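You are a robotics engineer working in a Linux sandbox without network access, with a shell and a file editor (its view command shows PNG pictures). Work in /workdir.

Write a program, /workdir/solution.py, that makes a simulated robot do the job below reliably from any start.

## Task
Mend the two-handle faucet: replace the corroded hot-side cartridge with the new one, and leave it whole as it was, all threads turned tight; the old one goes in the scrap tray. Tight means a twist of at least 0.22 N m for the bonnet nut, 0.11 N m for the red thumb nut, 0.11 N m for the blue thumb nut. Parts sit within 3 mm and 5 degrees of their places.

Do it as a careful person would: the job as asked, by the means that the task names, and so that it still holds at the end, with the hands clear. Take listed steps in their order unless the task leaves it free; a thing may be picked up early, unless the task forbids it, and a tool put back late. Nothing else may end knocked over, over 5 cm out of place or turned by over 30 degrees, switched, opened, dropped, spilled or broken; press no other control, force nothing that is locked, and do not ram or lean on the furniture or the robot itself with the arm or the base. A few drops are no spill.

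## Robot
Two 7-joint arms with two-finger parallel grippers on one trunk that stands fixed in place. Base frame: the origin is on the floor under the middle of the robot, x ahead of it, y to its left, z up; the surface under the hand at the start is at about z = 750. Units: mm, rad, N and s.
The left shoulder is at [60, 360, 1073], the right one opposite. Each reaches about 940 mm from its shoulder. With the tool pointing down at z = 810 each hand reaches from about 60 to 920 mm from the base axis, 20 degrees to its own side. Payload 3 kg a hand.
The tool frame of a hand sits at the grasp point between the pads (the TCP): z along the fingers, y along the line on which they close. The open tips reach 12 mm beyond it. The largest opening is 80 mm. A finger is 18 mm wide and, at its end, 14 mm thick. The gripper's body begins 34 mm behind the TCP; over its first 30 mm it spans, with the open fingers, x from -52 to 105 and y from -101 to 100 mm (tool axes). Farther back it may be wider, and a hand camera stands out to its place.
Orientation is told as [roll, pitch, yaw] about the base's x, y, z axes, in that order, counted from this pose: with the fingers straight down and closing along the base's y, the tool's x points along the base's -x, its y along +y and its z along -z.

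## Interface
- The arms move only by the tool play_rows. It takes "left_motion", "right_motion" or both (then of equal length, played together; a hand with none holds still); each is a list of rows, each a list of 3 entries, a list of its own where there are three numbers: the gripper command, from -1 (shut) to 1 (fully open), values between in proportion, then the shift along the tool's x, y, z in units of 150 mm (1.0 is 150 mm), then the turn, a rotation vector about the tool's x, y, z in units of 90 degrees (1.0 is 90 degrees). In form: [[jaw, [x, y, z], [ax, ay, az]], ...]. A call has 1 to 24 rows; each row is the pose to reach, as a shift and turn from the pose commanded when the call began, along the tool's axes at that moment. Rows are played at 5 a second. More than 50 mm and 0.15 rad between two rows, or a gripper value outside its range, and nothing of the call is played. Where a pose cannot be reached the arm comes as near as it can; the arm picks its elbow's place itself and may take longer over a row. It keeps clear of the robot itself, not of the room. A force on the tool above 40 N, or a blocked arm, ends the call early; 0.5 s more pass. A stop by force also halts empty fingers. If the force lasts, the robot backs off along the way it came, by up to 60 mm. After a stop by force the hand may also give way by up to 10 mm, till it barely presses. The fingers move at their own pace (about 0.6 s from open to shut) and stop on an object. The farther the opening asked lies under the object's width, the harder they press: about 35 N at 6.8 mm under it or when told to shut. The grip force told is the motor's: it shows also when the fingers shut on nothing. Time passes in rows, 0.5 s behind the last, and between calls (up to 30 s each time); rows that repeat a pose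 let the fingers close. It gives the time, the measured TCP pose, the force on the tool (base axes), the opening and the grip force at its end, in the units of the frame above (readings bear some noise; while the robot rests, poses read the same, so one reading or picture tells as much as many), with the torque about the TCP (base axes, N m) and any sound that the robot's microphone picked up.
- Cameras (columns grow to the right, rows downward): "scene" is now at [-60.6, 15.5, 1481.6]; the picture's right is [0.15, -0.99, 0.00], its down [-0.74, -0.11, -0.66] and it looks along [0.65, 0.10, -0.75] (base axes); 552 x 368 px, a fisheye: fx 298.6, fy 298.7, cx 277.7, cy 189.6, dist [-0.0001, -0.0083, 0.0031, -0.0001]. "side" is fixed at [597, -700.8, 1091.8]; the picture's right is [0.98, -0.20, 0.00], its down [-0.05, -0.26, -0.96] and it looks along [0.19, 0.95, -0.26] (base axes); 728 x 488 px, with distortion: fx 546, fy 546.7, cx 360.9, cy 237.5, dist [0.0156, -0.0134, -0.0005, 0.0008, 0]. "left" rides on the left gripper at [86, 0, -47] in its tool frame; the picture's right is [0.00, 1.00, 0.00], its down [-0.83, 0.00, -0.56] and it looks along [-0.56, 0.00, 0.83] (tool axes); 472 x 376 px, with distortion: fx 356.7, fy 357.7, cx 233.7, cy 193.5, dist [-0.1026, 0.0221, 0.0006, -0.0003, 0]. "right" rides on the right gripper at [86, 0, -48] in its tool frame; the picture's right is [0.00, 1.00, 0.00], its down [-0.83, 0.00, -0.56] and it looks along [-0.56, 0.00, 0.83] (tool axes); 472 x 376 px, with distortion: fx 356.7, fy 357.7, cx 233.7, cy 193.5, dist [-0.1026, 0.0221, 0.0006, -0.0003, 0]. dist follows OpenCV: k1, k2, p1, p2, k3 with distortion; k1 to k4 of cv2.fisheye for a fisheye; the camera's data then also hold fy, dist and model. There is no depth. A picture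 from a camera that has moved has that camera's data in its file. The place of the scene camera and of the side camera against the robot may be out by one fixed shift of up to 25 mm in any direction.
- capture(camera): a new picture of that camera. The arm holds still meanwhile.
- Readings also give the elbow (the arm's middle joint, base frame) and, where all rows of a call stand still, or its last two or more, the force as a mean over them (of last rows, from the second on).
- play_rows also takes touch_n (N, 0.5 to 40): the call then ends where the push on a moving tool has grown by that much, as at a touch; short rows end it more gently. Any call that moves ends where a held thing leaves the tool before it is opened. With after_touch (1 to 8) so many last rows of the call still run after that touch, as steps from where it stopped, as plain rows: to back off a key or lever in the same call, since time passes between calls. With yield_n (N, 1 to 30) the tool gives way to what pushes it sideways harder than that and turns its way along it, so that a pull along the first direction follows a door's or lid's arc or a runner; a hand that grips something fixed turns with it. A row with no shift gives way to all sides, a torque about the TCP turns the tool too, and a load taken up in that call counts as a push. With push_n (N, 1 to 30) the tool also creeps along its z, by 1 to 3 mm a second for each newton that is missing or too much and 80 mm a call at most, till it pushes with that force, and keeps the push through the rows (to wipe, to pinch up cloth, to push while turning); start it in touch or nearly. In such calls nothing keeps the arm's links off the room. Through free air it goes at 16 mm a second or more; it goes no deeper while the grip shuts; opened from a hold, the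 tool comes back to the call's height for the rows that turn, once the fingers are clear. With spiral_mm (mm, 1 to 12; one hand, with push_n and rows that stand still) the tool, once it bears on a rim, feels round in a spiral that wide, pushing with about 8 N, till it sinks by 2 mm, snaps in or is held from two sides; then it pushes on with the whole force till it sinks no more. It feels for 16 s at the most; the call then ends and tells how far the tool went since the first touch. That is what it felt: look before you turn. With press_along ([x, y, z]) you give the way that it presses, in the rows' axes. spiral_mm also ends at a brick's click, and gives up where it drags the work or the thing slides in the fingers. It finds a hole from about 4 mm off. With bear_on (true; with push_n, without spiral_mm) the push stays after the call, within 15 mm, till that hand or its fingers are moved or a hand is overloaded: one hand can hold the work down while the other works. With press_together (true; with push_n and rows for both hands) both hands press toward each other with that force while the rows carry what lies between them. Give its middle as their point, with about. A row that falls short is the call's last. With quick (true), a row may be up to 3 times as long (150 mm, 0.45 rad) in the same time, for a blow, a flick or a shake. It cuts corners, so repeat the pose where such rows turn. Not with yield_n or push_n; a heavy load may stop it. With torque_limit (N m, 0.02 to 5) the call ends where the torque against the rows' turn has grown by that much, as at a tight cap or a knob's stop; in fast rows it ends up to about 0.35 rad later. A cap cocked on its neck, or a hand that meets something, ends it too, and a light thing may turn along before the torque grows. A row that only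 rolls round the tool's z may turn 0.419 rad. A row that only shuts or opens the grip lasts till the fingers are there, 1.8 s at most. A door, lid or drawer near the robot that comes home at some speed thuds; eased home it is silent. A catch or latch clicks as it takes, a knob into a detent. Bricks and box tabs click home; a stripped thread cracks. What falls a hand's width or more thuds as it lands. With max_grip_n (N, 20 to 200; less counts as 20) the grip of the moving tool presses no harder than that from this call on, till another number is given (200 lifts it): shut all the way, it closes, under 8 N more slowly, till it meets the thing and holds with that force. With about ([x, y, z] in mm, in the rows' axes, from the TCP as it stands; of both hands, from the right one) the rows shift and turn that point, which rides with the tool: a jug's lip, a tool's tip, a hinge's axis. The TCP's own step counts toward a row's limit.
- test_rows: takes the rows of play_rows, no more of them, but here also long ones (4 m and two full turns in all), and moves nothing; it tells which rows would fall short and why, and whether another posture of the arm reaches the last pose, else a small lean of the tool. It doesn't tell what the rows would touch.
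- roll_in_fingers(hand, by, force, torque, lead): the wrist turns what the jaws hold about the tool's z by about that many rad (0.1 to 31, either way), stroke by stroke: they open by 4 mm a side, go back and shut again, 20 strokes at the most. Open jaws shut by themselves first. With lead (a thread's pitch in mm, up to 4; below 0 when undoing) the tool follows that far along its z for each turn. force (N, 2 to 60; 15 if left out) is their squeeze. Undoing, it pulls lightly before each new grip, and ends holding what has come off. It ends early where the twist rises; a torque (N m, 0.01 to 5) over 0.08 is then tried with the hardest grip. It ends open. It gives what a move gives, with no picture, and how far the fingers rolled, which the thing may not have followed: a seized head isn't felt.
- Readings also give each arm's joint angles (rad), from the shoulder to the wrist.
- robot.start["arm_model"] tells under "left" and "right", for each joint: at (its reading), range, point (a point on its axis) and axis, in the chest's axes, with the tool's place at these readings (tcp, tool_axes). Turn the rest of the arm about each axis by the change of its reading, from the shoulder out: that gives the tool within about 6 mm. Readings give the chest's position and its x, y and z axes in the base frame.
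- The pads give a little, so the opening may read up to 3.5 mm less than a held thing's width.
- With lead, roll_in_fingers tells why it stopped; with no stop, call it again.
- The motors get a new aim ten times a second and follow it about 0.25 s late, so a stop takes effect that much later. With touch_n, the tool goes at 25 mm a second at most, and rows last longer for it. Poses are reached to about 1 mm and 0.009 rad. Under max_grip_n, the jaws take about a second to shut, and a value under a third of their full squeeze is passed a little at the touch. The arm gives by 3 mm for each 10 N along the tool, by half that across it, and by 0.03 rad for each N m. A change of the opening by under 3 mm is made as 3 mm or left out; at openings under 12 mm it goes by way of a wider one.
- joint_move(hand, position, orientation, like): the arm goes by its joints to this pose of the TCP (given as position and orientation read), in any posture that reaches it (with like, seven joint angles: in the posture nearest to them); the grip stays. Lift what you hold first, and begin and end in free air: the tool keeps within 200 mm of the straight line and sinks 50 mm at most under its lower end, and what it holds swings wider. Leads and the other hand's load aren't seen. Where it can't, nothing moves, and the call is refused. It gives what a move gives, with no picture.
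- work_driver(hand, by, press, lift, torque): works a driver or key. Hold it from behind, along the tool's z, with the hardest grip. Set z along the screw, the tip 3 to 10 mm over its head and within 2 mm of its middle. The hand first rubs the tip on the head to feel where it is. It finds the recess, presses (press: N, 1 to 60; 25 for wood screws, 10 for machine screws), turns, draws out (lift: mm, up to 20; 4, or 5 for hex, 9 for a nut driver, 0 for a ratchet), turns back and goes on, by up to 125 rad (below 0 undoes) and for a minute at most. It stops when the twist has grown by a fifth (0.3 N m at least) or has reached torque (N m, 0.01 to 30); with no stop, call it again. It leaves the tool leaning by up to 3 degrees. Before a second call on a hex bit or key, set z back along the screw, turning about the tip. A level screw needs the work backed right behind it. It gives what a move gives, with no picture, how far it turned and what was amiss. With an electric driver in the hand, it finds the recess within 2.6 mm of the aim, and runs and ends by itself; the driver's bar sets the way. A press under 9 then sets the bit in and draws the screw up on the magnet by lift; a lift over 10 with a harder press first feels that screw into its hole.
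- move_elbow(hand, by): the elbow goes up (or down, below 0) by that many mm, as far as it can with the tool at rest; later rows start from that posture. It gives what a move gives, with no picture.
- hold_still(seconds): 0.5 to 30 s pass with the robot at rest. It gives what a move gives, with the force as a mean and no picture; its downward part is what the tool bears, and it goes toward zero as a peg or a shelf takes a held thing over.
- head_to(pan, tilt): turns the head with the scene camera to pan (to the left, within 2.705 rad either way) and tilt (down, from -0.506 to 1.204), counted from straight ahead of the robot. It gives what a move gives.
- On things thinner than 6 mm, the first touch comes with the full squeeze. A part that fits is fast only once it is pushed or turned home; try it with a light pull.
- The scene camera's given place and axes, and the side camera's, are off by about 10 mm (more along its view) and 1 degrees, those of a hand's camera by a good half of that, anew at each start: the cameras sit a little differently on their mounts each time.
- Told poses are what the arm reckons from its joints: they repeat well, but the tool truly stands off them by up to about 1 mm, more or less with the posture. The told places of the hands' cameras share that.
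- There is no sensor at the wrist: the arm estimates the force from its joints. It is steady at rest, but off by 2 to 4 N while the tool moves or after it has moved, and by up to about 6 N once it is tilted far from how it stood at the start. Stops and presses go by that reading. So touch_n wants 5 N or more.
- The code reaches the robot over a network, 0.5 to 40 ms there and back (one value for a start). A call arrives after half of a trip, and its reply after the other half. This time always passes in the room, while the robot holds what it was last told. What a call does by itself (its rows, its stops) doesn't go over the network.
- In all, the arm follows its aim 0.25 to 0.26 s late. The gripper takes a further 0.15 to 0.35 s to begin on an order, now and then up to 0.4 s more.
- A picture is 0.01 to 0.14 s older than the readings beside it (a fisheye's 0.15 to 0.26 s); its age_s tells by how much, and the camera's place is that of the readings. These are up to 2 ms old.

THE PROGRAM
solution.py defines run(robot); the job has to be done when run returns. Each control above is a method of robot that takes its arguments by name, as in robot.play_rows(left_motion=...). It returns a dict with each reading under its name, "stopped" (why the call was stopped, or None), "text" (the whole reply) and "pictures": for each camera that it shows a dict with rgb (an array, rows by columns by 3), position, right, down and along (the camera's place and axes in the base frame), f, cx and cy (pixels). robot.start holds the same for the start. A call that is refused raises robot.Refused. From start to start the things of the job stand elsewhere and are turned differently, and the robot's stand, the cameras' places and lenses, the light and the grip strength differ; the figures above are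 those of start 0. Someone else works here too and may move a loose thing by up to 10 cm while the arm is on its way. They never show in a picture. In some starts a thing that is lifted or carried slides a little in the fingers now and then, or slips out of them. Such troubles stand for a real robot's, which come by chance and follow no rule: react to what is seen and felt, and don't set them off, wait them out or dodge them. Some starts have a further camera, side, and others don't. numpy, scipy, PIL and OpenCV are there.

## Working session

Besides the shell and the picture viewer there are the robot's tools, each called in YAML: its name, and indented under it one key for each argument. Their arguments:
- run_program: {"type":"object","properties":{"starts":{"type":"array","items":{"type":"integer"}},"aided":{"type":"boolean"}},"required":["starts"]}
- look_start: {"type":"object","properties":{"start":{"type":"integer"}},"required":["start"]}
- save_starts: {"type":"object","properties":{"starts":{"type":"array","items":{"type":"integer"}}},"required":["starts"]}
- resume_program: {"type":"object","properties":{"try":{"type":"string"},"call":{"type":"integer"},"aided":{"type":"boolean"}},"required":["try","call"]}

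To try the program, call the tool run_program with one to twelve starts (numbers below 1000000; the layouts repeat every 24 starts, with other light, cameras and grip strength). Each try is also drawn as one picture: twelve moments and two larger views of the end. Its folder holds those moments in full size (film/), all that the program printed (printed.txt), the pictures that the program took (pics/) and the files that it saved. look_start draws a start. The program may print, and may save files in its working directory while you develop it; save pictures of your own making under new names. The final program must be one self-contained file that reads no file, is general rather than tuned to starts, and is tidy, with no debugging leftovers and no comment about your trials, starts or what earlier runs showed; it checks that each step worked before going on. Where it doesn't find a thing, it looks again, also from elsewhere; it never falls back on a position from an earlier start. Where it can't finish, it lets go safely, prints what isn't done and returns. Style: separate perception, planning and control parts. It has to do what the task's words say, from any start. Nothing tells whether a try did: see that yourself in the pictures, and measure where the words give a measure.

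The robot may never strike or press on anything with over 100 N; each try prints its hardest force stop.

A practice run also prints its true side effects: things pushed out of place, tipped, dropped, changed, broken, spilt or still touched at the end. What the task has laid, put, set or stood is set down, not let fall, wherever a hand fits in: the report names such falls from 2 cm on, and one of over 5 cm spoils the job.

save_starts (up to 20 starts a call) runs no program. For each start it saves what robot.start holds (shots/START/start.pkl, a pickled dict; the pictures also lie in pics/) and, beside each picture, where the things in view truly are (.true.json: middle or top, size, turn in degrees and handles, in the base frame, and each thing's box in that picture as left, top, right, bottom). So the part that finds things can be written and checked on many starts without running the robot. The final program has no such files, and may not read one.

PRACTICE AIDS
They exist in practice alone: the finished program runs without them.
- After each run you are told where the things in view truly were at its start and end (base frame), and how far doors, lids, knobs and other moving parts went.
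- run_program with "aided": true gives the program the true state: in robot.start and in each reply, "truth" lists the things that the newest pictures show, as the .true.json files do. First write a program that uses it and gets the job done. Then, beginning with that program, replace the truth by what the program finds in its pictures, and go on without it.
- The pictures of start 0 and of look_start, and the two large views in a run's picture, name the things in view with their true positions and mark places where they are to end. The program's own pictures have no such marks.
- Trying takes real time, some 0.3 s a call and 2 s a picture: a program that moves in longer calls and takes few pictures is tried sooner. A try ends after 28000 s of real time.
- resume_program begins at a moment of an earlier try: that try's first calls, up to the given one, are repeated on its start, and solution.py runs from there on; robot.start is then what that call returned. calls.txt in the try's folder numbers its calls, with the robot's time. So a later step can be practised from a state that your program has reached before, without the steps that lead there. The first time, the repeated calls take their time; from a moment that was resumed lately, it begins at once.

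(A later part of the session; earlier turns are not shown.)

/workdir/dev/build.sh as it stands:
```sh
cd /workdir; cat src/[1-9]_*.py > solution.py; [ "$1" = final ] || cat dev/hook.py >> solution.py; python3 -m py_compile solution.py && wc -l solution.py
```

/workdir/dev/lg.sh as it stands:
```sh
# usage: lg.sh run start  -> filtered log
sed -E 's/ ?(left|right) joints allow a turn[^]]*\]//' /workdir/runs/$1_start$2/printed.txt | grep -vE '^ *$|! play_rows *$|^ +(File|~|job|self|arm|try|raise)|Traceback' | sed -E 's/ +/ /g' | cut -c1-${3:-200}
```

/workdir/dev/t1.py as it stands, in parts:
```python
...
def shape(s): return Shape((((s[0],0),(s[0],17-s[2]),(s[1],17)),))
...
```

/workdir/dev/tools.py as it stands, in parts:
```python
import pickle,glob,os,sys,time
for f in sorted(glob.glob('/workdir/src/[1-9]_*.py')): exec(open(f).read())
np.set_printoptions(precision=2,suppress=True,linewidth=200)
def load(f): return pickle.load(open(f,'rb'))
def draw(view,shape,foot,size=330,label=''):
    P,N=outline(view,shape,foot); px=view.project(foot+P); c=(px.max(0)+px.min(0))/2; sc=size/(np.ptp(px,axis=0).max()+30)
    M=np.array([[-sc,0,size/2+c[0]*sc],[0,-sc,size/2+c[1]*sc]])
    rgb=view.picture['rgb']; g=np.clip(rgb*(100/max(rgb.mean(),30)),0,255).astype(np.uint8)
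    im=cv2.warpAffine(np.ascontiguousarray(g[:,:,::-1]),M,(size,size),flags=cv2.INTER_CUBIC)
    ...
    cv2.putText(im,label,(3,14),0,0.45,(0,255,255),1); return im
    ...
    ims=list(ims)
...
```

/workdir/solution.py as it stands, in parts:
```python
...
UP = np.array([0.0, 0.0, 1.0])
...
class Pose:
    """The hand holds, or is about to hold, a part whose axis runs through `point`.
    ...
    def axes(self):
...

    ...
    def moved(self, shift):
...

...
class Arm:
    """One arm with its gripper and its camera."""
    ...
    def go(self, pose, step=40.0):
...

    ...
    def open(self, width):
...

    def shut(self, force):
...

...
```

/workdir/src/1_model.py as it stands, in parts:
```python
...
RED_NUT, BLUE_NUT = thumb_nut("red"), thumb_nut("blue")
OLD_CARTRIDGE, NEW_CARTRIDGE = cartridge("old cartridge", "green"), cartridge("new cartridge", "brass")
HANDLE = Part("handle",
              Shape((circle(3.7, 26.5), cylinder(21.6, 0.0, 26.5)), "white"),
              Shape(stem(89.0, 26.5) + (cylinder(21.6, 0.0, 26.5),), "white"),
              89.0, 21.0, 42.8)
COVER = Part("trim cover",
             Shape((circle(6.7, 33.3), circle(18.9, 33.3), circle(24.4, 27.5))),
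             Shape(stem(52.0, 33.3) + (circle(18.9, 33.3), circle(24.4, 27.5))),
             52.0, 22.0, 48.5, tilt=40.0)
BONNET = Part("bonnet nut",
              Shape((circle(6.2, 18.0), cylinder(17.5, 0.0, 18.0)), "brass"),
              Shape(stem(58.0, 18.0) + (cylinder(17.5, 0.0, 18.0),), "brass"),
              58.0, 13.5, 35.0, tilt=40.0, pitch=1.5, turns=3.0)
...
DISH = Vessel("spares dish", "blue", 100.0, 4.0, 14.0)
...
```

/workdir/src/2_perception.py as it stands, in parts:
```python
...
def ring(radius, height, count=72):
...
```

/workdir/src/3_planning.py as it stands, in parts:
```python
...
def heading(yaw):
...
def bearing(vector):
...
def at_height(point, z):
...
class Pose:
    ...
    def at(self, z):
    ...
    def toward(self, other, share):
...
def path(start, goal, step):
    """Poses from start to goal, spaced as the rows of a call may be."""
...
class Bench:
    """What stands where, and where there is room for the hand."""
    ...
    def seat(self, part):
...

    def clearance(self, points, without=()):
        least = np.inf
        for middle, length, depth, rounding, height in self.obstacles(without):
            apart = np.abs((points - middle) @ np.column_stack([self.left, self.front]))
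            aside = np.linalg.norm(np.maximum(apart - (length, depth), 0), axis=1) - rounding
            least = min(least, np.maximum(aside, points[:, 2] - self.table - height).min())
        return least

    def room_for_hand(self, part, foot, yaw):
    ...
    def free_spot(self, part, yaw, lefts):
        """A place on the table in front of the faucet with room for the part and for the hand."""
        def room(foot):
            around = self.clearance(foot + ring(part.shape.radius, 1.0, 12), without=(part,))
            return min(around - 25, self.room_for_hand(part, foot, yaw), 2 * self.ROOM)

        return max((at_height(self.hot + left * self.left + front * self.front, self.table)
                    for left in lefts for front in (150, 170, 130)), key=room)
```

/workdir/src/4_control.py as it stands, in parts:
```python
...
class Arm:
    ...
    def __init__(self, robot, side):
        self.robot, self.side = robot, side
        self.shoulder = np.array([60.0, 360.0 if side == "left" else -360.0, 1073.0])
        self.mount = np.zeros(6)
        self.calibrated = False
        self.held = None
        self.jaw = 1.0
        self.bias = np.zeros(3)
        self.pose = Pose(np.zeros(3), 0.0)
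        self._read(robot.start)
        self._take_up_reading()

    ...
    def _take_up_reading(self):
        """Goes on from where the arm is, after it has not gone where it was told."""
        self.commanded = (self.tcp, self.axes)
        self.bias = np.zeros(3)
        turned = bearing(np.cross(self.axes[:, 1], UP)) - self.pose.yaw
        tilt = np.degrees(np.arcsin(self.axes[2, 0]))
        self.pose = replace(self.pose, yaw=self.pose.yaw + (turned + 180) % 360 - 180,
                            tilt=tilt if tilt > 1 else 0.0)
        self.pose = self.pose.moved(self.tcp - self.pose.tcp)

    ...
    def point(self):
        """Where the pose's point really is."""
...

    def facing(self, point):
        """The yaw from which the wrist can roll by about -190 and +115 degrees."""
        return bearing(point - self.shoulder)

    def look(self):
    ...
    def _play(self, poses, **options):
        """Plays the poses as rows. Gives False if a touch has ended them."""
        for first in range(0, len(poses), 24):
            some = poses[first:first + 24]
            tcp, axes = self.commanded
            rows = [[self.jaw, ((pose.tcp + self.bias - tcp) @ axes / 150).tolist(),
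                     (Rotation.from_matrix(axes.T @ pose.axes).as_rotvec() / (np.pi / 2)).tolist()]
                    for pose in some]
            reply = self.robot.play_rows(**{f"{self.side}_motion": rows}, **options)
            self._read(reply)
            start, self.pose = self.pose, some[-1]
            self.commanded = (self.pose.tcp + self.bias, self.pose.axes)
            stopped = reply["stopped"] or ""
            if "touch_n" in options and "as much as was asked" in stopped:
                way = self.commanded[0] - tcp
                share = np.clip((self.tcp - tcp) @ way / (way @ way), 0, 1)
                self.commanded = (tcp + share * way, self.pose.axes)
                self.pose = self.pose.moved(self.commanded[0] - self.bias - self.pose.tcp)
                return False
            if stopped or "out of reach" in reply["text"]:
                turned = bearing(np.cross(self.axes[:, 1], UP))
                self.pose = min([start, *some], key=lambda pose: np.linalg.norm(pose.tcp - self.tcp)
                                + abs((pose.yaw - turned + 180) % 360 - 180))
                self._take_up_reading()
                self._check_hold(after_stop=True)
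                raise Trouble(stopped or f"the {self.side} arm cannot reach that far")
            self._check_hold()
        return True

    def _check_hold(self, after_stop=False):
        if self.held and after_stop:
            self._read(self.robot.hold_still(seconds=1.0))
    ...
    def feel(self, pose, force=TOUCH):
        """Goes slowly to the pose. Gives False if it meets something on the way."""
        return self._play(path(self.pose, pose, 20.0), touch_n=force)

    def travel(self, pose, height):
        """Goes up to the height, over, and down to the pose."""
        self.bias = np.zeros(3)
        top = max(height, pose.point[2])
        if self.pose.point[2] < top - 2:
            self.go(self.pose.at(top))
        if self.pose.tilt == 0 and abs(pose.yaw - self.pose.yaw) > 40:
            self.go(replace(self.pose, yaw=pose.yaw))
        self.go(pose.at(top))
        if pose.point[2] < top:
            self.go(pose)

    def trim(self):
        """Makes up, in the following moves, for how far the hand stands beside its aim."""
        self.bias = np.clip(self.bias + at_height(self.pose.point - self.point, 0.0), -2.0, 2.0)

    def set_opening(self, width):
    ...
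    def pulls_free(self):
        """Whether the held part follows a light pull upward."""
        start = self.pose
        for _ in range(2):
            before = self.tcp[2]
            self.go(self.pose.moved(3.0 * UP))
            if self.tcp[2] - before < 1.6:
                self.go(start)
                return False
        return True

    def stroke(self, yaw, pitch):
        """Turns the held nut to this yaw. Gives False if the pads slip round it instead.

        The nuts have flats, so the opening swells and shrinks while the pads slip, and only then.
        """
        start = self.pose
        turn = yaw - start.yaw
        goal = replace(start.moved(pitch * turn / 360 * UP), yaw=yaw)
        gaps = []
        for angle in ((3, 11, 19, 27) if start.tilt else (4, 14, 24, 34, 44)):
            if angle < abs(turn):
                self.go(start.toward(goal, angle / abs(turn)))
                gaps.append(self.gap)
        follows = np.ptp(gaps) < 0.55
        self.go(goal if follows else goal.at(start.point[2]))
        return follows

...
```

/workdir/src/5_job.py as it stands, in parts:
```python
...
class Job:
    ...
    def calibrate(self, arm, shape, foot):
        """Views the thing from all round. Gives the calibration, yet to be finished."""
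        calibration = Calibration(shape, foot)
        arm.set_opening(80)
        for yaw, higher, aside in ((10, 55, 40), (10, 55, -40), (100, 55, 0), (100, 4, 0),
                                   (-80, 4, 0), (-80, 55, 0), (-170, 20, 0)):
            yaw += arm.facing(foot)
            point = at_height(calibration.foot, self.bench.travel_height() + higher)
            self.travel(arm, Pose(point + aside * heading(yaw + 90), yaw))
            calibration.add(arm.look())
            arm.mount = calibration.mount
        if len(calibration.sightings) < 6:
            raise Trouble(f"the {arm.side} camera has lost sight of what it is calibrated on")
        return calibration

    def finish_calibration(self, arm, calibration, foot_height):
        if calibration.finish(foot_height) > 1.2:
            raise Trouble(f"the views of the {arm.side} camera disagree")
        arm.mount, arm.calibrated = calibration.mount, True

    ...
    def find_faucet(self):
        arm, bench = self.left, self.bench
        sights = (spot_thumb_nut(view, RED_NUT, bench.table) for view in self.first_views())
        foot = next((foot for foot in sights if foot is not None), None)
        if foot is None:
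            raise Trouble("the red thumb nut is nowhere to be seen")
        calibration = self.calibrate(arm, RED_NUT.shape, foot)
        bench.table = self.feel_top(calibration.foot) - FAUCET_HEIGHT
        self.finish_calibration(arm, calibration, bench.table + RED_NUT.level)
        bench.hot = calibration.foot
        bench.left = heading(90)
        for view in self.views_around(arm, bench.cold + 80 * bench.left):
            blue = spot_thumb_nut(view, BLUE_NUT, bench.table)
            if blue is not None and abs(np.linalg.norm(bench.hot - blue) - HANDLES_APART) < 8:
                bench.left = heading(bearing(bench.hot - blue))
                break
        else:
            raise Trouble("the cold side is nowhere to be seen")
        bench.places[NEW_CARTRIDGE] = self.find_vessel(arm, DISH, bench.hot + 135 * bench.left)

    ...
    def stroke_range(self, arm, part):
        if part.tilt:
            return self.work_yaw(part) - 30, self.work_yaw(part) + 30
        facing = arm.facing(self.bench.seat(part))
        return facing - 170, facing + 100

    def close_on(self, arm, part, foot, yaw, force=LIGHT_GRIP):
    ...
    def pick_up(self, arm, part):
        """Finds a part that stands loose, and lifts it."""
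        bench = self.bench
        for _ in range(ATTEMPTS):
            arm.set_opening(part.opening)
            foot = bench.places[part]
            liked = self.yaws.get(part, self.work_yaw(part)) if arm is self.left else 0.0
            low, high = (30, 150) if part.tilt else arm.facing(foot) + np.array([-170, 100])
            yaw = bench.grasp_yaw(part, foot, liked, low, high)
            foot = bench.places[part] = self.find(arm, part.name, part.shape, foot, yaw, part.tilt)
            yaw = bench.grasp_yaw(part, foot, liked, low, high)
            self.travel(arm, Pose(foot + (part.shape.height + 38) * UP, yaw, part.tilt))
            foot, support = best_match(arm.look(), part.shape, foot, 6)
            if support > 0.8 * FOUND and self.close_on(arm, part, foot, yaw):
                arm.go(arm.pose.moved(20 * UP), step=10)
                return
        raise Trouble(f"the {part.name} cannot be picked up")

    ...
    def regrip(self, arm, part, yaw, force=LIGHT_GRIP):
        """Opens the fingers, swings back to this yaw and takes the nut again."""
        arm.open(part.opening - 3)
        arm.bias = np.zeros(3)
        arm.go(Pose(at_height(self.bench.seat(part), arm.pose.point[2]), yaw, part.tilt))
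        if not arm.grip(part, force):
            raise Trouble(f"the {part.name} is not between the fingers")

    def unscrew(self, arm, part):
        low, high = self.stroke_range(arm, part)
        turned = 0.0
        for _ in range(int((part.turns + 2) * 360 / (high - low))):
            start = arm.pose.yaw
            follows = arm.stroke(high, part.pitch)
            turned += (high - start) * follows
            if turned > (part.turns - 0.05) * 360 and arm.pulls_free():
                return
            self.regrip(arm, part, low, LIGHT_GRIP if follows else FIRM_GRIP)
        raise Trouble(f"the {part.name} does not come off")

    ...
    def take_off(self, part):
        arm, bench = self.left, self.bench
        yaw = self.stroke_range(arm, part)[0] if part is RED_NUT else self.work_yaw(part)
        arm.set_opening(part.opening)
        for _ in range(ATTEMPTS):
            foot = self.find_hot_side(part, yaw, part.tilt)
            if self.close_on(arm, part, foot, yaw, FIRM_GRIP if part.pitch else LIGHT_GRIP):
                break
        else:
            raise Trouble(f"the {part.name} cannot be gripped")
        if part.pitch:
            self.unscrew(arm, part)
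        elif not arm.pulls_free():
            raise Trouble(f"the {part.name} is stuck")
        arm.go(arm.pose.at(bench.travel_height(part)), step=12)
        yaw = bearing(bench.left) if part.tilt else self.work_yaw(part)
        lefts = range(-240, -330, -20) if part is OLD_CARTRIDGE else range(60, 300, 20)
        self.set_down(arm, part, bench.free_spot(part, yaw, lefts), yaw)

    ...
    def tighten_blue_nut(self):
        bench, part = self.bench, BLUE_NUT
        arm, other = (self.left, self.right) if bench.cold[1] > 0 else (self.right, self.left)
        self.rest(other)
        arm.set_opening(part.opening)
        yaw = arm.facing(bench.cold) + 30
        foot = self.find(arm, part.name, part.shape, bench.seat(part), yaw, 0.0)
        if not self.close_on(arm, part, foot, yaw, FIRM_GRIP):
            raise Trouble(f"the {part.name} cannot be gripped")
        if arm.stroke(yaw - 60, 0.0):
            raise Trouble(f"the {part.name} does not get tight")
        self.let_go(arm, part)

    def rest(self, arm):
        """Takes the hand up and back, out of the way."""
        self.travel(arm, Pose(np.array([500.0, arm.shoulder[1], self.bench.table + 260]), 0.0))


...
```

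View /workdir/runs/011_start11/film.png

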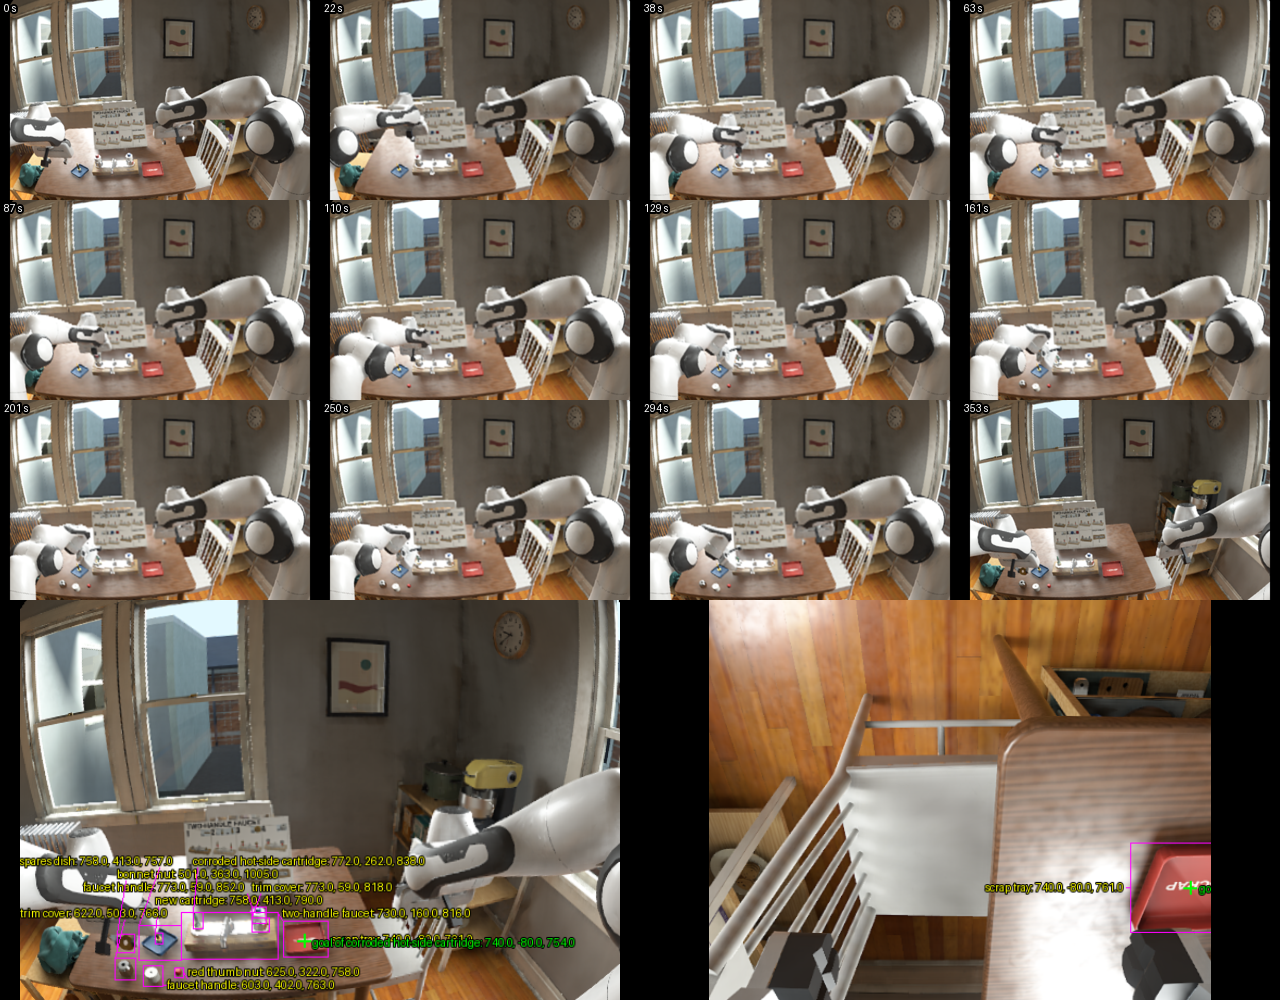

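```bash
cd /workdir && for s in 7 11; do bash dev/lg.sh 011 $s | grep -E 'stroke|feel|set_down|close_on' | sed -E 's/^ ?([0-9.]+) #[0-9]+ ([a-z_]+).*pt=(\[[^]]*\]) e=(\[[^]]*\]).*F=(\[[^]]*\]).*/\1 \2 \3 \4 \5/' | tail -32; echo; done; sed -n 268,284p runs/011_start7/calls.txt | cut -c1-250
```

```text
101.0 set_down [623.9 221. 786.2] [ 0.2 -0. 0.3] [0.4 0.1 0.3]
107.8 feel [773.7 161.2 860.2] [0.2 0.2 0.2] [ 1.3 -0.6 1.7]
109.3 close_on [773.5 161.2 860.3] [0.2 0.2 0.3] [ 1.4 -0.5 1.7]
118.4 feel [603.7 301.2 771.1] [-0.2 -0.3 0. ] [-1. -0.1 1.8]
120.3 set_down [604. 301.9 796.3] [-0.1 0.4 0. ] [ 0.4 -1. 0.6]
130.1 feel [773.4 161.4 824.3] [-0.1 0.6 0.4] [ 0.1 -0.8 2.2]
131.6 close_on [773.5 160.8 824.4] [-0. 0.5 0.5] [ 0.1 -0.9 2.2]
140.1 feel [645. 381. 772.3] [ 0.9 -0.1 0. ] [ 0.3 -0.8 1.5]
142.2 set_down [643.5 381.7 802.7] [-0.6 0.1 -0.4] [-0.1 -1.8 1. ]
149.3 feel [773.3 160. 821.3] [-0.4 -0.7 -0.1] [-0.8 -1.7 2.4]
150.8 close_on [773.5 160.6 821.4] [-0.1 -0.3 -0. ] [-0.1 -0.9 2.4]
154.5 stroke [773.8 160.9 821.5] [ 0.2 -0. -0. ] [ 0.6 -0.5 1.2]
163.6 stroke [773.7 161.3 821.4] [ 0. 0.6 -0.4] [ 0.9 -0.1 0.7]
172.6 stroke [774.2 161.1 821.7] [ 0.5 0.4 -0.3] [ 3.5 -1.7 1.8]
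181.7 stroke [773.8 161.7 821.5] [ 0.1 1. -0.8] [ 1.8 -0.4 0.9]
190.8 stroke [773.9 161.4 821.9] [ 0.2 0.7 -0.6] [ 4.3 -0.7 2.1]
200.1 stroke [773.9 161.3 822. ] [ 0.2 0.6 -0.8] [ 3.9 -0.7 1.9]
209.2 stroke [773.4 161.8 822.3] [-0.3 1.1 -0.7] [2.6 0.5 0.5]
218.3 stroke [773.4 161.4 822.6] [-0.3 0.7 -0.7] [1.8 0.3 2. ]
227.5 stroke [772.8 161.7 822.4] [-0.9 1. -1.1] [1.5 0.2 1.8]
236.6 stroke [773.5 161.4 823.1] [-0.2 0.7 -0.7] [3.6 0.2 0.3]
246.0 stroke [773. 161.7 822.9] [-0.7 1. -1.1] [4.9 0.3 0.7]
255.6 stroke [772.6 161.6 822.7] [-1.1 0.9 -1.6] [ 1.1 -0.5 0.9]
265.0 stroke [772.7 161.7 823.1] [-1. 1. -1.4] [4.9 0.2 1.5]
274.7 stroke [773. 161.4 822.8] [-0.7 0.7 -2. ] [ 3.9 -0.3 2.3]
283.8 stroke [773. 161.5 823.5] [-0.7 0.8 -1.5] [ 5.1 -0.2 1.9]
293.8 stroke [773. 161.7 823.1] [-0.7 1. -2.2] [ 4.4 -1.5 2.3]
303.7 stroke [772.7 161.7 823.2] [-1. 1. -2.3] [5.8 0. 1.1]
313.2 stroke [772.4 161.6 823.8] [-1.3 0.9 -2. ] [ 3.7 -0.4 2.2]
322.6 stroke [771.8 161.6 823.7] [-1.9 0.9 -2.3] [2. 0.3 2.3]
 332.6 #281 X feel Trouble stopped in row 1 (left hand): the force on the tool passed its limit at 40 N (the readings are from after the stop); the commanded pose is now the measured one
 332.6 #281 X set_down Trouble stopped in row 1 (left hand): the force on the tool passed its limit at 40 N (the readings are from after the stop); the commanded pose is now the measured one

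100.3 feel [624.5 320.7 763.7] [0.8 0.1 0. ] [-2.1 1.1 1. ]
102.5 set_down [623.9 320.5 786.5] [ 0.2 -0.1 -0.3] [ 0.8 2.2 -0.7]
107.8 feel [774.4 260.9 860. ] [ 0.4 -0.2 -0.4] [-1.6 0.7 1.4]
109.5 close_on [774. 260.8 860.4] [ 0.4 -0.3 0. ] [-2. 0.6 -0.5]
117.2 feel [604.5 401.2 771.1] [0.9 0.5 0. ] [-1.2 1.6 0.8]
119.3 set_down [604.4 400. 796.1] [ 0.4 -0.7 -0.5] [-0.2 1.3 0.8]
129.1 feel [772.7 260.6 824.2] [-0.2 -1. -0.1] [ 0.1 3.4 -0.4]
130.8 close_on [772.7 261.6 824.2] [-0.2 -1. -0.1] [ 0.2 3.2 -0.2]
139.6 feel [622.6 501.3 772.1] [0.3 0.1 0. ] [1. 2.4 0.5]
141.7 set_down [622.3 500. 803.3] [ 0. -0.2 -0.2] [ 0.5 2.1 -1.6]
150.0 feel [772.6 260.1 821.1] [-0.1 -0.2 -0.7] [ 1.1 1.4 -0.8]
152.1 close_on [772.7 260.3 821.4] [ 0.1 -0.2 -0.4] [ 0.8 1.5 -1. ]
155.8 stroke [772.9 259.7 821.7] [ 0.3 -0.9 -0.2] [ 3.6 -1.8 -0.8]
165.7 stroke [773.4 259.3 822.3] [ 0.7 -1. 0.1] [ 3.1 -3.4 1.2]
175.8 stroke [773.3 259.6 822. ] [ 0.6 -0.7 -0.4] [ 1.9 -2. -0.5]
186.0 stroke [773.1 259.7 822.3] [ 0.4 -0.6 -0.4] [ 3. -2.7 0.1]
195.8 stroke [773.1 259.7 822.3] [ 0.4 -0.6 -0.6] [ 1.8 -1.2 -0.6]
206.2 stroke [773. 259.8 822.8] [ 0.3 -0.5 -0.4] [-0.2 -0.4 0. ]
216.1 stroke [773.1 259.8 822.6] [ 0.4 -0.5 -0.8] [-1.9 0. -1.1]
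226.0 stroke [772.9 259.9 823. ] [ 0.2 -0.4 -0.7] [ 3.2 -0.2 -1.2]
236.1 stroke [773.2 259.4 823.2] [ 0.5 -0.9 -0.7] [ 2.6 -1.4 -0.8]
246.7 stroke [772.8 259.8 823.3] [ 0.1 -0.5 -0.9] [-0.7 0.8 0.4]
256.8 stroke [773. 259.6 823.4] [ 0.3 -0.7 -1. ] [3.9 0.7 0.5]
266.9 stroke [773.1 259.6 823.6] [ 0.4 -0.7 -1.1] [ 1.7 -0.5 -0.8]
277.1 stroke [773. 259.7 823.8] [ 0.3 -0.6 -1.1] [ 3.6 -2.2 0.6]
287.2 stroke [772.7 259.7 824.1] [-0. -0.6 -1.1] [ 2.8 -0.2 1.5]
296.7 stroke [772.9 259.9 824.2] [ 0.2 -0.4 -1.2] [ 3.2 -2.5 0.8]
306.4 stroke [772.7 259.7 823.9] [-0. -0.6 -1.8] [ 2.7 -1.7 0.4]
316.4 stroke [772.1 259.8 824. ] [-0.6 -0.5 -1.9] [ 2.7 -1.5 0.8]
327.0 stroke [772.4 259.9 824.2] [-0.3 -0.4 -2. ] [3.4 1.1 1. ]
336.9 stroke [772. 260.2 824.4] [-0.7 -0.1 -2. ] [ 2.5 -0.3 -0.2]
 346.1 #280 X set_down Trouble stopped in row 4 (left hand): the force on the tool passed its limit at 40 N (the readings are from after the stop); the commanded pose is now the measured one

268 316.6 s play_rows
269 318.1 s play_rows
270 318.9 s play_rows
271 319.6 s play_rows
272 320.4 s play_rows
273 321.1 s play_rows
274 322.6 s play_rows
275 323.4 s play_rows
276 324.1 s play_rows
277 326.0 s play_rows
278 328.4 s play_rows
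279 329.8 s play_rows
280 331.1 s play_rows
281 332.6 s hold_still
282 334.5 s play_rows
283 337.7 s play_rows
284 339.0 s play_rows
```

```bash
cd /workdir && python3 - <<'EOF'
import cv2,numpy as np
ims=[cv2.resize(cv2.imread(f'shots/{s}/pics/000_scene.png'),(690,460)) for s in (7,11,22,5)]
cv2.imwrite('pics/m.png',np.vstack([np.hstack(ims[:2]),np.hstack(ims[2:])]))
EOF
```

```text
(no output)
```

View /workdir/pics/m.png

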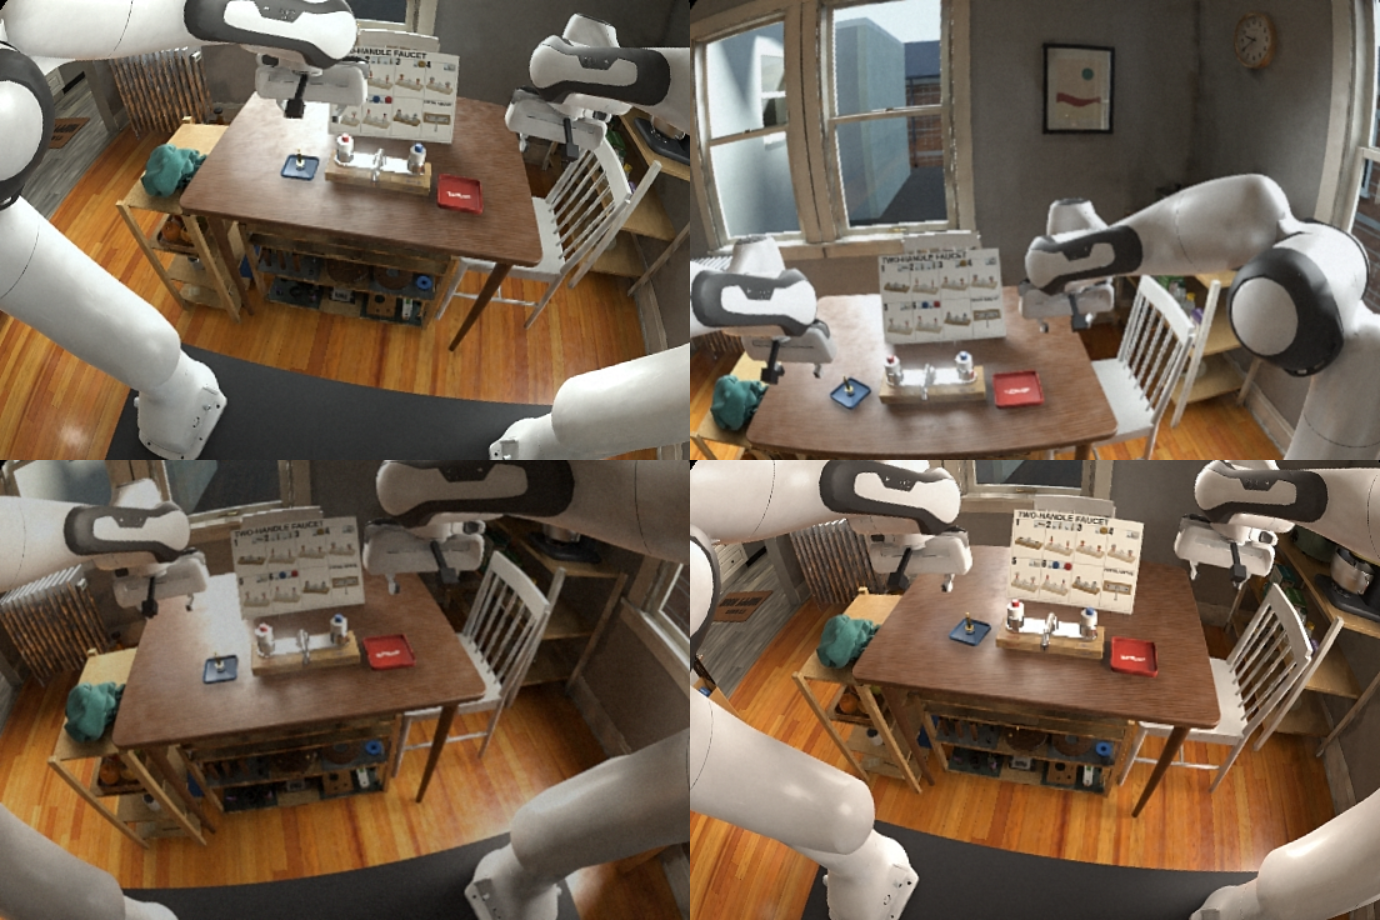

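```bash
cd /workdir && cat src/[1-4]_*.py > solution.py && cat >> solution.py <<'EOF'
np.set_printoptions(precision=2,suppress=True)
def run(robot):
    a=Arm(robot,'left')
    def err(tag):
        d=Rotation.from_matrix(a.pose.axes.T@a.axes).as_rotvec()
        print(tag,a.point-a.pose.point,np.degrees(d),flush=True)
    P=Pose(np.array([650.,250,1000]),0.)
    a.go(P); err('start')
    a.go(replace(P,yaw=85.)); P=replace(P,yaw=85.,tilt=40.); a.go(P); err('tilted')
    def home(tag):
        a.go(P.moved(20*UP)); a.go(P); err(tag)
    home('ref')
    for i in range(25): a.go(a.pose.moved(0.07*UP))
    home('tiny')
    for i in range(8): a.open(47); a.shut(20)
    a.open(47); home('grips')
    for i in range(5): a.go(replace(P,yaw=145.)); a.go(P)
    home('swings')
    for i in range(5):
        for y in (88,96,104,112,145): a.go(replace(P,yaw=float(y)))
        a.go(P)
    home('steps')
    print(robot.play_rows(left_motion=[[0.2,[0.00123456,0,0],[0,0,0.00123456]]])['text'])
    print(robot.test_rows(left_motion=[[0.2,[0.00123456,0,0],[0,0,0.00123456]]])['text'])
    print(' '*2500)
EOF
```

```text
(no output)
```

run_program:
  starts: [7]

```text
start 7: the program ran to its end; ended at 121 s after 97 calls; force stops 0; side effects: none; picture: runs/012_start7/film.png
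truly, at the start (base frame, mm): two-handle faucet middle [730.0, 60.0, 816.0], turned -90.0 degrees; new cartridge middle [760.0, 294.0, 790.0], turned 0.0 degrees; trim cover middle [773.0, 162.0, 818.0], turned -90.0 degrees; faucet handle middle [773.0, 162.0, 852.0], turned -90.0 degrees; trim cover middle [773.0, -42.0, 818.0], turned -90.0 degrees; faucet handle middle [773.0, -42.0, 852.0], turned -90.0 degrees; red thumb nut middle [773.0, 162.0, 874.0], turned -90.0 degrees; blue thumb nut middle [773.0, -42.0, 874.0], turned -90.0 degrees; scrap tray inside top [740.0, -180.0, 754.0], turned -90.0 degrees; scrap tray middle [740.0, -180.0, 761.0], turned -90.0 degrees; spares dish middle [760.0, 294.0, 757.0], turned -90.0 degrees
truly, at the end (base frame, mm): two-handle faucet middle [730.0, 60.0, 816.0], turned -90.0 degrees; new cartridge middle [760.0, 294.0, 790.0], turned 0.0 degrees; trim cover middle [773.0, 162.0, 818.0], turned -90.0 degrees; faucet handle middle [773.0, 162.0, 852.0], turned -90.0 degrees; trim cover middle [773.0, -42.0, 818.0], turned -90.0 degrees; faucet handle middle [773.0, -42.0, 852.0], turned -90.0 degrees; red thumb nut middle [773.0, 162.0, 874.0], turned -90.0 degrees; blue thumb nut middle [773.0, -42.0, 874.0], turned -90.0 degrees; scrap tray inside top [740.0, -180.0, 754.0], turned -90.0 degrees; spares dish middle [760.0, 294.0, 757.0], turned -90.0 degrees; scrap tray middle [740.0, -180.0, 761.0], turned -90.0 degrees
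```

```bash
cd /workdir && grep -v '^ *$' runs/012_start7/printed.txt | cut -c1-250
```

```text
start [-0.1 -0.2  0.5] [0. 0. 0.]
tilted [ 0.08 -0.66  0.34] [ 0.27 -0.18  0.16]
ref [-0.02  0.64 -0.26] [ 0.19 -0.12 -0.02]
tiny [-0.02  1.64  0.64] [ 0.13 -0.01 -0.02]
grips [-0.22  1.54  0.24] [ 0.06 -0.01  0.07]
swings [0.38 1.14 0.94] [0.03 0.22 0.24]
steps [-0.22  1.74  0.44] [-0.16  0.11 -0.15]
clock: 121.4
left_position: [650.0, 254.3, 1003.5]
left_orientation: [0.005, 0.698, 1.487]
left_ft_force: [-0.3, -1.2, 2.6]
left_moment: [0.36, 0.06, -0.11]
left_finger_gap: 47.5
left_finger_force: 0.1
left_joint angles: [0.051, 0.279, -0.058, 1.936, 0.794, 1.155, 1.061]
left_elbow: [225.9, 356.0, 1353.8]
right_position: [550.3, -281.9, 1090.1]
right_orientation: [0.0, -0.002, 0.0]
right_ft_force: [0.9, -1.9, -0.4]
right_moment: [0.12, 0.1, -0.11]
right_finger_gap: 79.9
right_finger_force: 0.1
right_joint angles: [0.075, -0.168, 0.079, 2.211, 0.016, 1.096, 0.147]
right_elbow: [88.2, -351.1, 1398.0]
left joints allow a turn about the tool's z of: [4.712, -1.047]
chest position: [0.0, 0.0, 1073.0]
chest axes: [[1.0, 0.0, 0.0], [0.0, 1.0, 0.0], [0.0, 0.0, 1.0]]
head pan, tilt: [0.185, 0.867]
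every row is in reach
```

```bash
cd /workdir && python3 - <<'EOF'
def sub(p,pairs):
    s=open(p).read()
    for a,b in pairs:
        assert s.count(a)==1,(p,a,s.count(a)); s=s.replace(a,b)
    open(p,'w').write(s)
sub('src/4_control.py',[
('''        self.shoulder = np.array([60.0, 360.0 if side == "left" else -360.0, 1073.0])
''','''        self.outward = 1 if side == "left" else -1
        self.shoulder = np.array([60.0, 360.0 * self.outward, 1073.0])
'''),
('''        self.calibrated = False
''',''),
('''        self.jaw = 1.0
        self.bias = np.zeros(3)
''','''        self.jaw = 1.0
'''),
('''        self.commanded = (self.tcp, self.axes)
        self.bias = np.zeros(3)
''','''        self.commanded = (self.tcp, self.axes)
'''),
('''    def facing(self, point):
        """The yaw from which the wrist can roll by about -190 and +115 degrees."""
        return bearing(point - self.shoulder)
''','''    def facing(self, point, roll=0.0):
        """The yaw at which the wrist is rolled outward by that much; it goes from -190 to 115."""
        return bearing(point - self.shoulder) + self.outward * roll

    def yaw_range(self, point):
        return sorted((self.facing(point, -170), self.facing(point, 100)))
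'''),
('((pose.tcp + self.bias - tcp) @ axes / 150)','((pose.tcp - tcp) @ axes / 150)'),
('(self.pose.tcp + self.bias, self.pose.axes)','(self.pose.tcp, self.pose.axes)'),
('self.commanded[0] - self.bias - self.pose.tcp','self.commanded[0] - self.pose.tcp'),
('''            self._check_hold()
        return True
''','''            self._check_hold()
            if self.jaw > -1:
                self.trim(0.25)
        return True
'''),
('path(self.pose, pose, 20.0), touch_n','path(self.pose, pose, 2.5), touch_n'),
('''        self.bias = np.zeros(3)
        top = max''','''        top = max'''),
('''    def trim(self):
        """Makes up, in the following moves, for how far the hand stands beside its aim."""
        self.bias = np.clip(self.bias + at_height(self.pose.point - self.point, 0.0), -2.0, 2.0)
''','''    def trim(self, share=1.0):
        """In free air: makes up, in the following moves, for how far the hand stands off its aim."""
        tcp, axes = self.commanded
        turn = Rotation.from_matrix(axes.T @ self.axes).as_rotvec()
        self.commanded = (tcp + share * (self.tcp - tcp), axes @ Rotation.from_rotvec(0.25 * turn).as_matrix())
'''),
('''    def stroke(self, yaw, pitch):
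        """Turns the held nut to this yaw. Gives False if the pads slip round it instead.
''','''    def turn(self, yaw, pitch):
        """Turns the held nut to this yaw, following its thread."""
        self.go(replace(self.pose.moved(pitch * (yaw - self.pose.yaw) / 360 * UP), yaw=yaw))

    def stroke(self, yaw, pitch):
        """Turns the held nut to this yaw. Gives False if the pads slip round it instead.
'''),
('''        start = self.pose
        turn = yaw - start.yaw
        goal = replace(start.moved(pitch * turn / 360 * UP), yaw=yaw)
        gaps = []
        for angle in ((3, 11, 19, 27) if start.tilt else (4, 14, 24, 34, 44)):
            if angle < abs(turn):
                self.go(start.toward(goal, angle / abs(turn)))
                gaps.append(self.gap)
        follows = np.ptp(gaps) < 0.55
        self.go(goal if follows else goal.at(start.point[2]))
        return follows
''','''        start = self.pose.yaw
        gaps = []
        for angle in (3, 11, 19, 27) if self.pose.tilt else (4, 14, 24, 34, 44):
            self.turn(start + np.sign(yaw - start) * angle, pitch)
            gaps.append(self.gap)
        follows = np.ptp(gaps) < 0.55
        self.turn(yaw, pitch * follows)
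        return follows
'''),
])
sub('src/3_planning.py',[
('''        """A place on the table in front of the faucet with room for the part and for the hand."""
        def room(foot):
            around = self.clearance(foot + ring(part.shape.radius, 1.0, 12), without=(part,))
            return min(around - 25, self.room_for_hand(part, foot, yaw), 2 * self.ROOM)

        return max((at_height(self.hot + left * self.left + front * self.front, self.table)
                    for left in lefts for front in (150, 170, 130)), key=room)
''','''        """The first place on the table in front of the faucet with room for the part and the hand."""
        def room(foot):
            around = self.clearance(foot[None], without=(part,), flat=True) - part.shape.radius
            return min(around - 12, self.room_for_hand(part, foot, yaw), 1.5 * self.ROOM)

        return max((at_height(self.hot + left * self.left + front * self.front, self.table)
                    for left in lefts for front in (180, 150, 120)), key=room)
'''),
('''    def clearance(self, points, without=()):
        least = np.inf''','''    def clearance(self, points, without=(), flat=False):
        """How far the points keep from the obstacles; with `flat`, as seen from above."""
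        least = np.inf'''),
('least = min(least, np.maximum(aside, points[:, 2] - self.table - height).min())',
 'least = min(least, (aside if flat else np.maximum(aside, points[:, 2] - self.table - height)).min())'),
])
sub('src/5_job.py',[
('''        for yaw, higher, aside in ((10, 55, 40), (10, 55, -40), (100, 55, 0), (100, 4, 0),
                                   (-80, 4, 0), (-80, 55, 0), (-170, 20, 0)):
            yaw += arm.facing(foot)
''','''        for roll, higher, aside in ((10, 55, 40), (10, 55, -40), (100, 55, 0), (100, 4, 0),
                                    (-80, 4, 0), (-80, 55, 0), (-170, 20, 0)):
            yaw = arm.facing(foot, roll)
'''),
('arm.mount, arm.calibrated = calibration.mount, True','arm.mount = calibration.mount'),
('''        arm, bench = self.left, self.bench
        sights =''','''        arm, bench = self.left, self.bench
        self.rest(self.right)
        sights ='''),
('''        facing = arm.facing(self.bench.seat(part))
        return facing - 170, facing + 100
''','''        return arm.yaw_range(self.bench.seat(part))
'''),
('else arm.facing(foot) + np.array([-170, 100])','else arm.yaw_range(foot)'),
('''        arm.bias = np.zeros(3)
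''',''),
('''            follows = arm.stroke(high, part.pitch)
            turned += (high - start) * follows
''','''            follows = turned > 0 or arm.stroke(high, part.pitch)
            if turned:
                arm.turn(high, part.pitch)
            turned += (high - start) * follows
'''),
('range(-240, -330, -20) if part is OLD_CARTRIDGE else range(60, 300, 20)','range(-200, -300, -10) if part is OLD_CARTRIDGE else range(40, 260, 10)'),
('np.array([500.0, arm.shoulder[1], self.bench.table + 260]), 0.0))','np.array([430.0, 460.0 * arm.outward, self.bench.table + 340]), 0.0))'),
('''        yaw = arm.facing(bench.cold) + 30
''','''        yaw = arm.facing(bench.cold) + 30
'''),
])
EOF
cd dev && cat > t6.py <<'EOF'
from tools import *
for dx,dy in ((0,134),(-25,123),(0,153),(-25,153)):
    b=Bench(); b.hot=np.array([773,162,866.]); b.left=heading(90); b.places[NEW_CARTRIDGE]=np.array([773+dx,162+dy,754.]); b.places[DISH]=b.places[NEW_CARTRIDGE]
    for part,yaw,lefts in ((RED_NUT,0,range(40,260,10)),(HANDLE,0,range(40,260,10)),(COVER,90,range(40,260,10)),(BONNET,90,range(40,260,10)),(OLD_CARTRIDGE,-90,range(-200,-300,-10))):
        f=b.free_spot(part,yaw,lefts); b.places[part]=f; print(part.name,f[:2]-(0,162),round(b.room_for_hand(part,f,yaw),1),end=' | ')
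    print()
EOF
python3 t6.py; cd ..; bash dev/build.sh
```

```text
red thumb nut [593.  40.] 19.6 | handle [653.  40.] 19.0 | trim cover [593. 100.] 24.3 | bonnet nut [623. 160.] 15.8 | old cartridge [ 593. -240.] 12.0 | 
red thumb nut [593.  40.] 19.6 | handle [653.  40.] 19.0 | trim cover [593. 100.] 24.3 | bonnet nut [623. 160.] 15.8 | old cartridge [ 593. -240.] 12.0 | 
red thumb nut [593.  40.] 19.6 | handle [653.  40.] 19.0 | trim cover [593. 100.] 24.3 | bonnet nut [623. 160.] 15.8 | old cartridge [ 593. -240.] 12.0 | 
red thumb nut [593.  40.] 19.6 | handle [653.  40.] 19.0 | trim cover [593. 100.] 24.3 | bonnet nut [623. 160.] 13.2 | old cartridge [ 593. -240.] 12.0 | 
1114 solution.py
```

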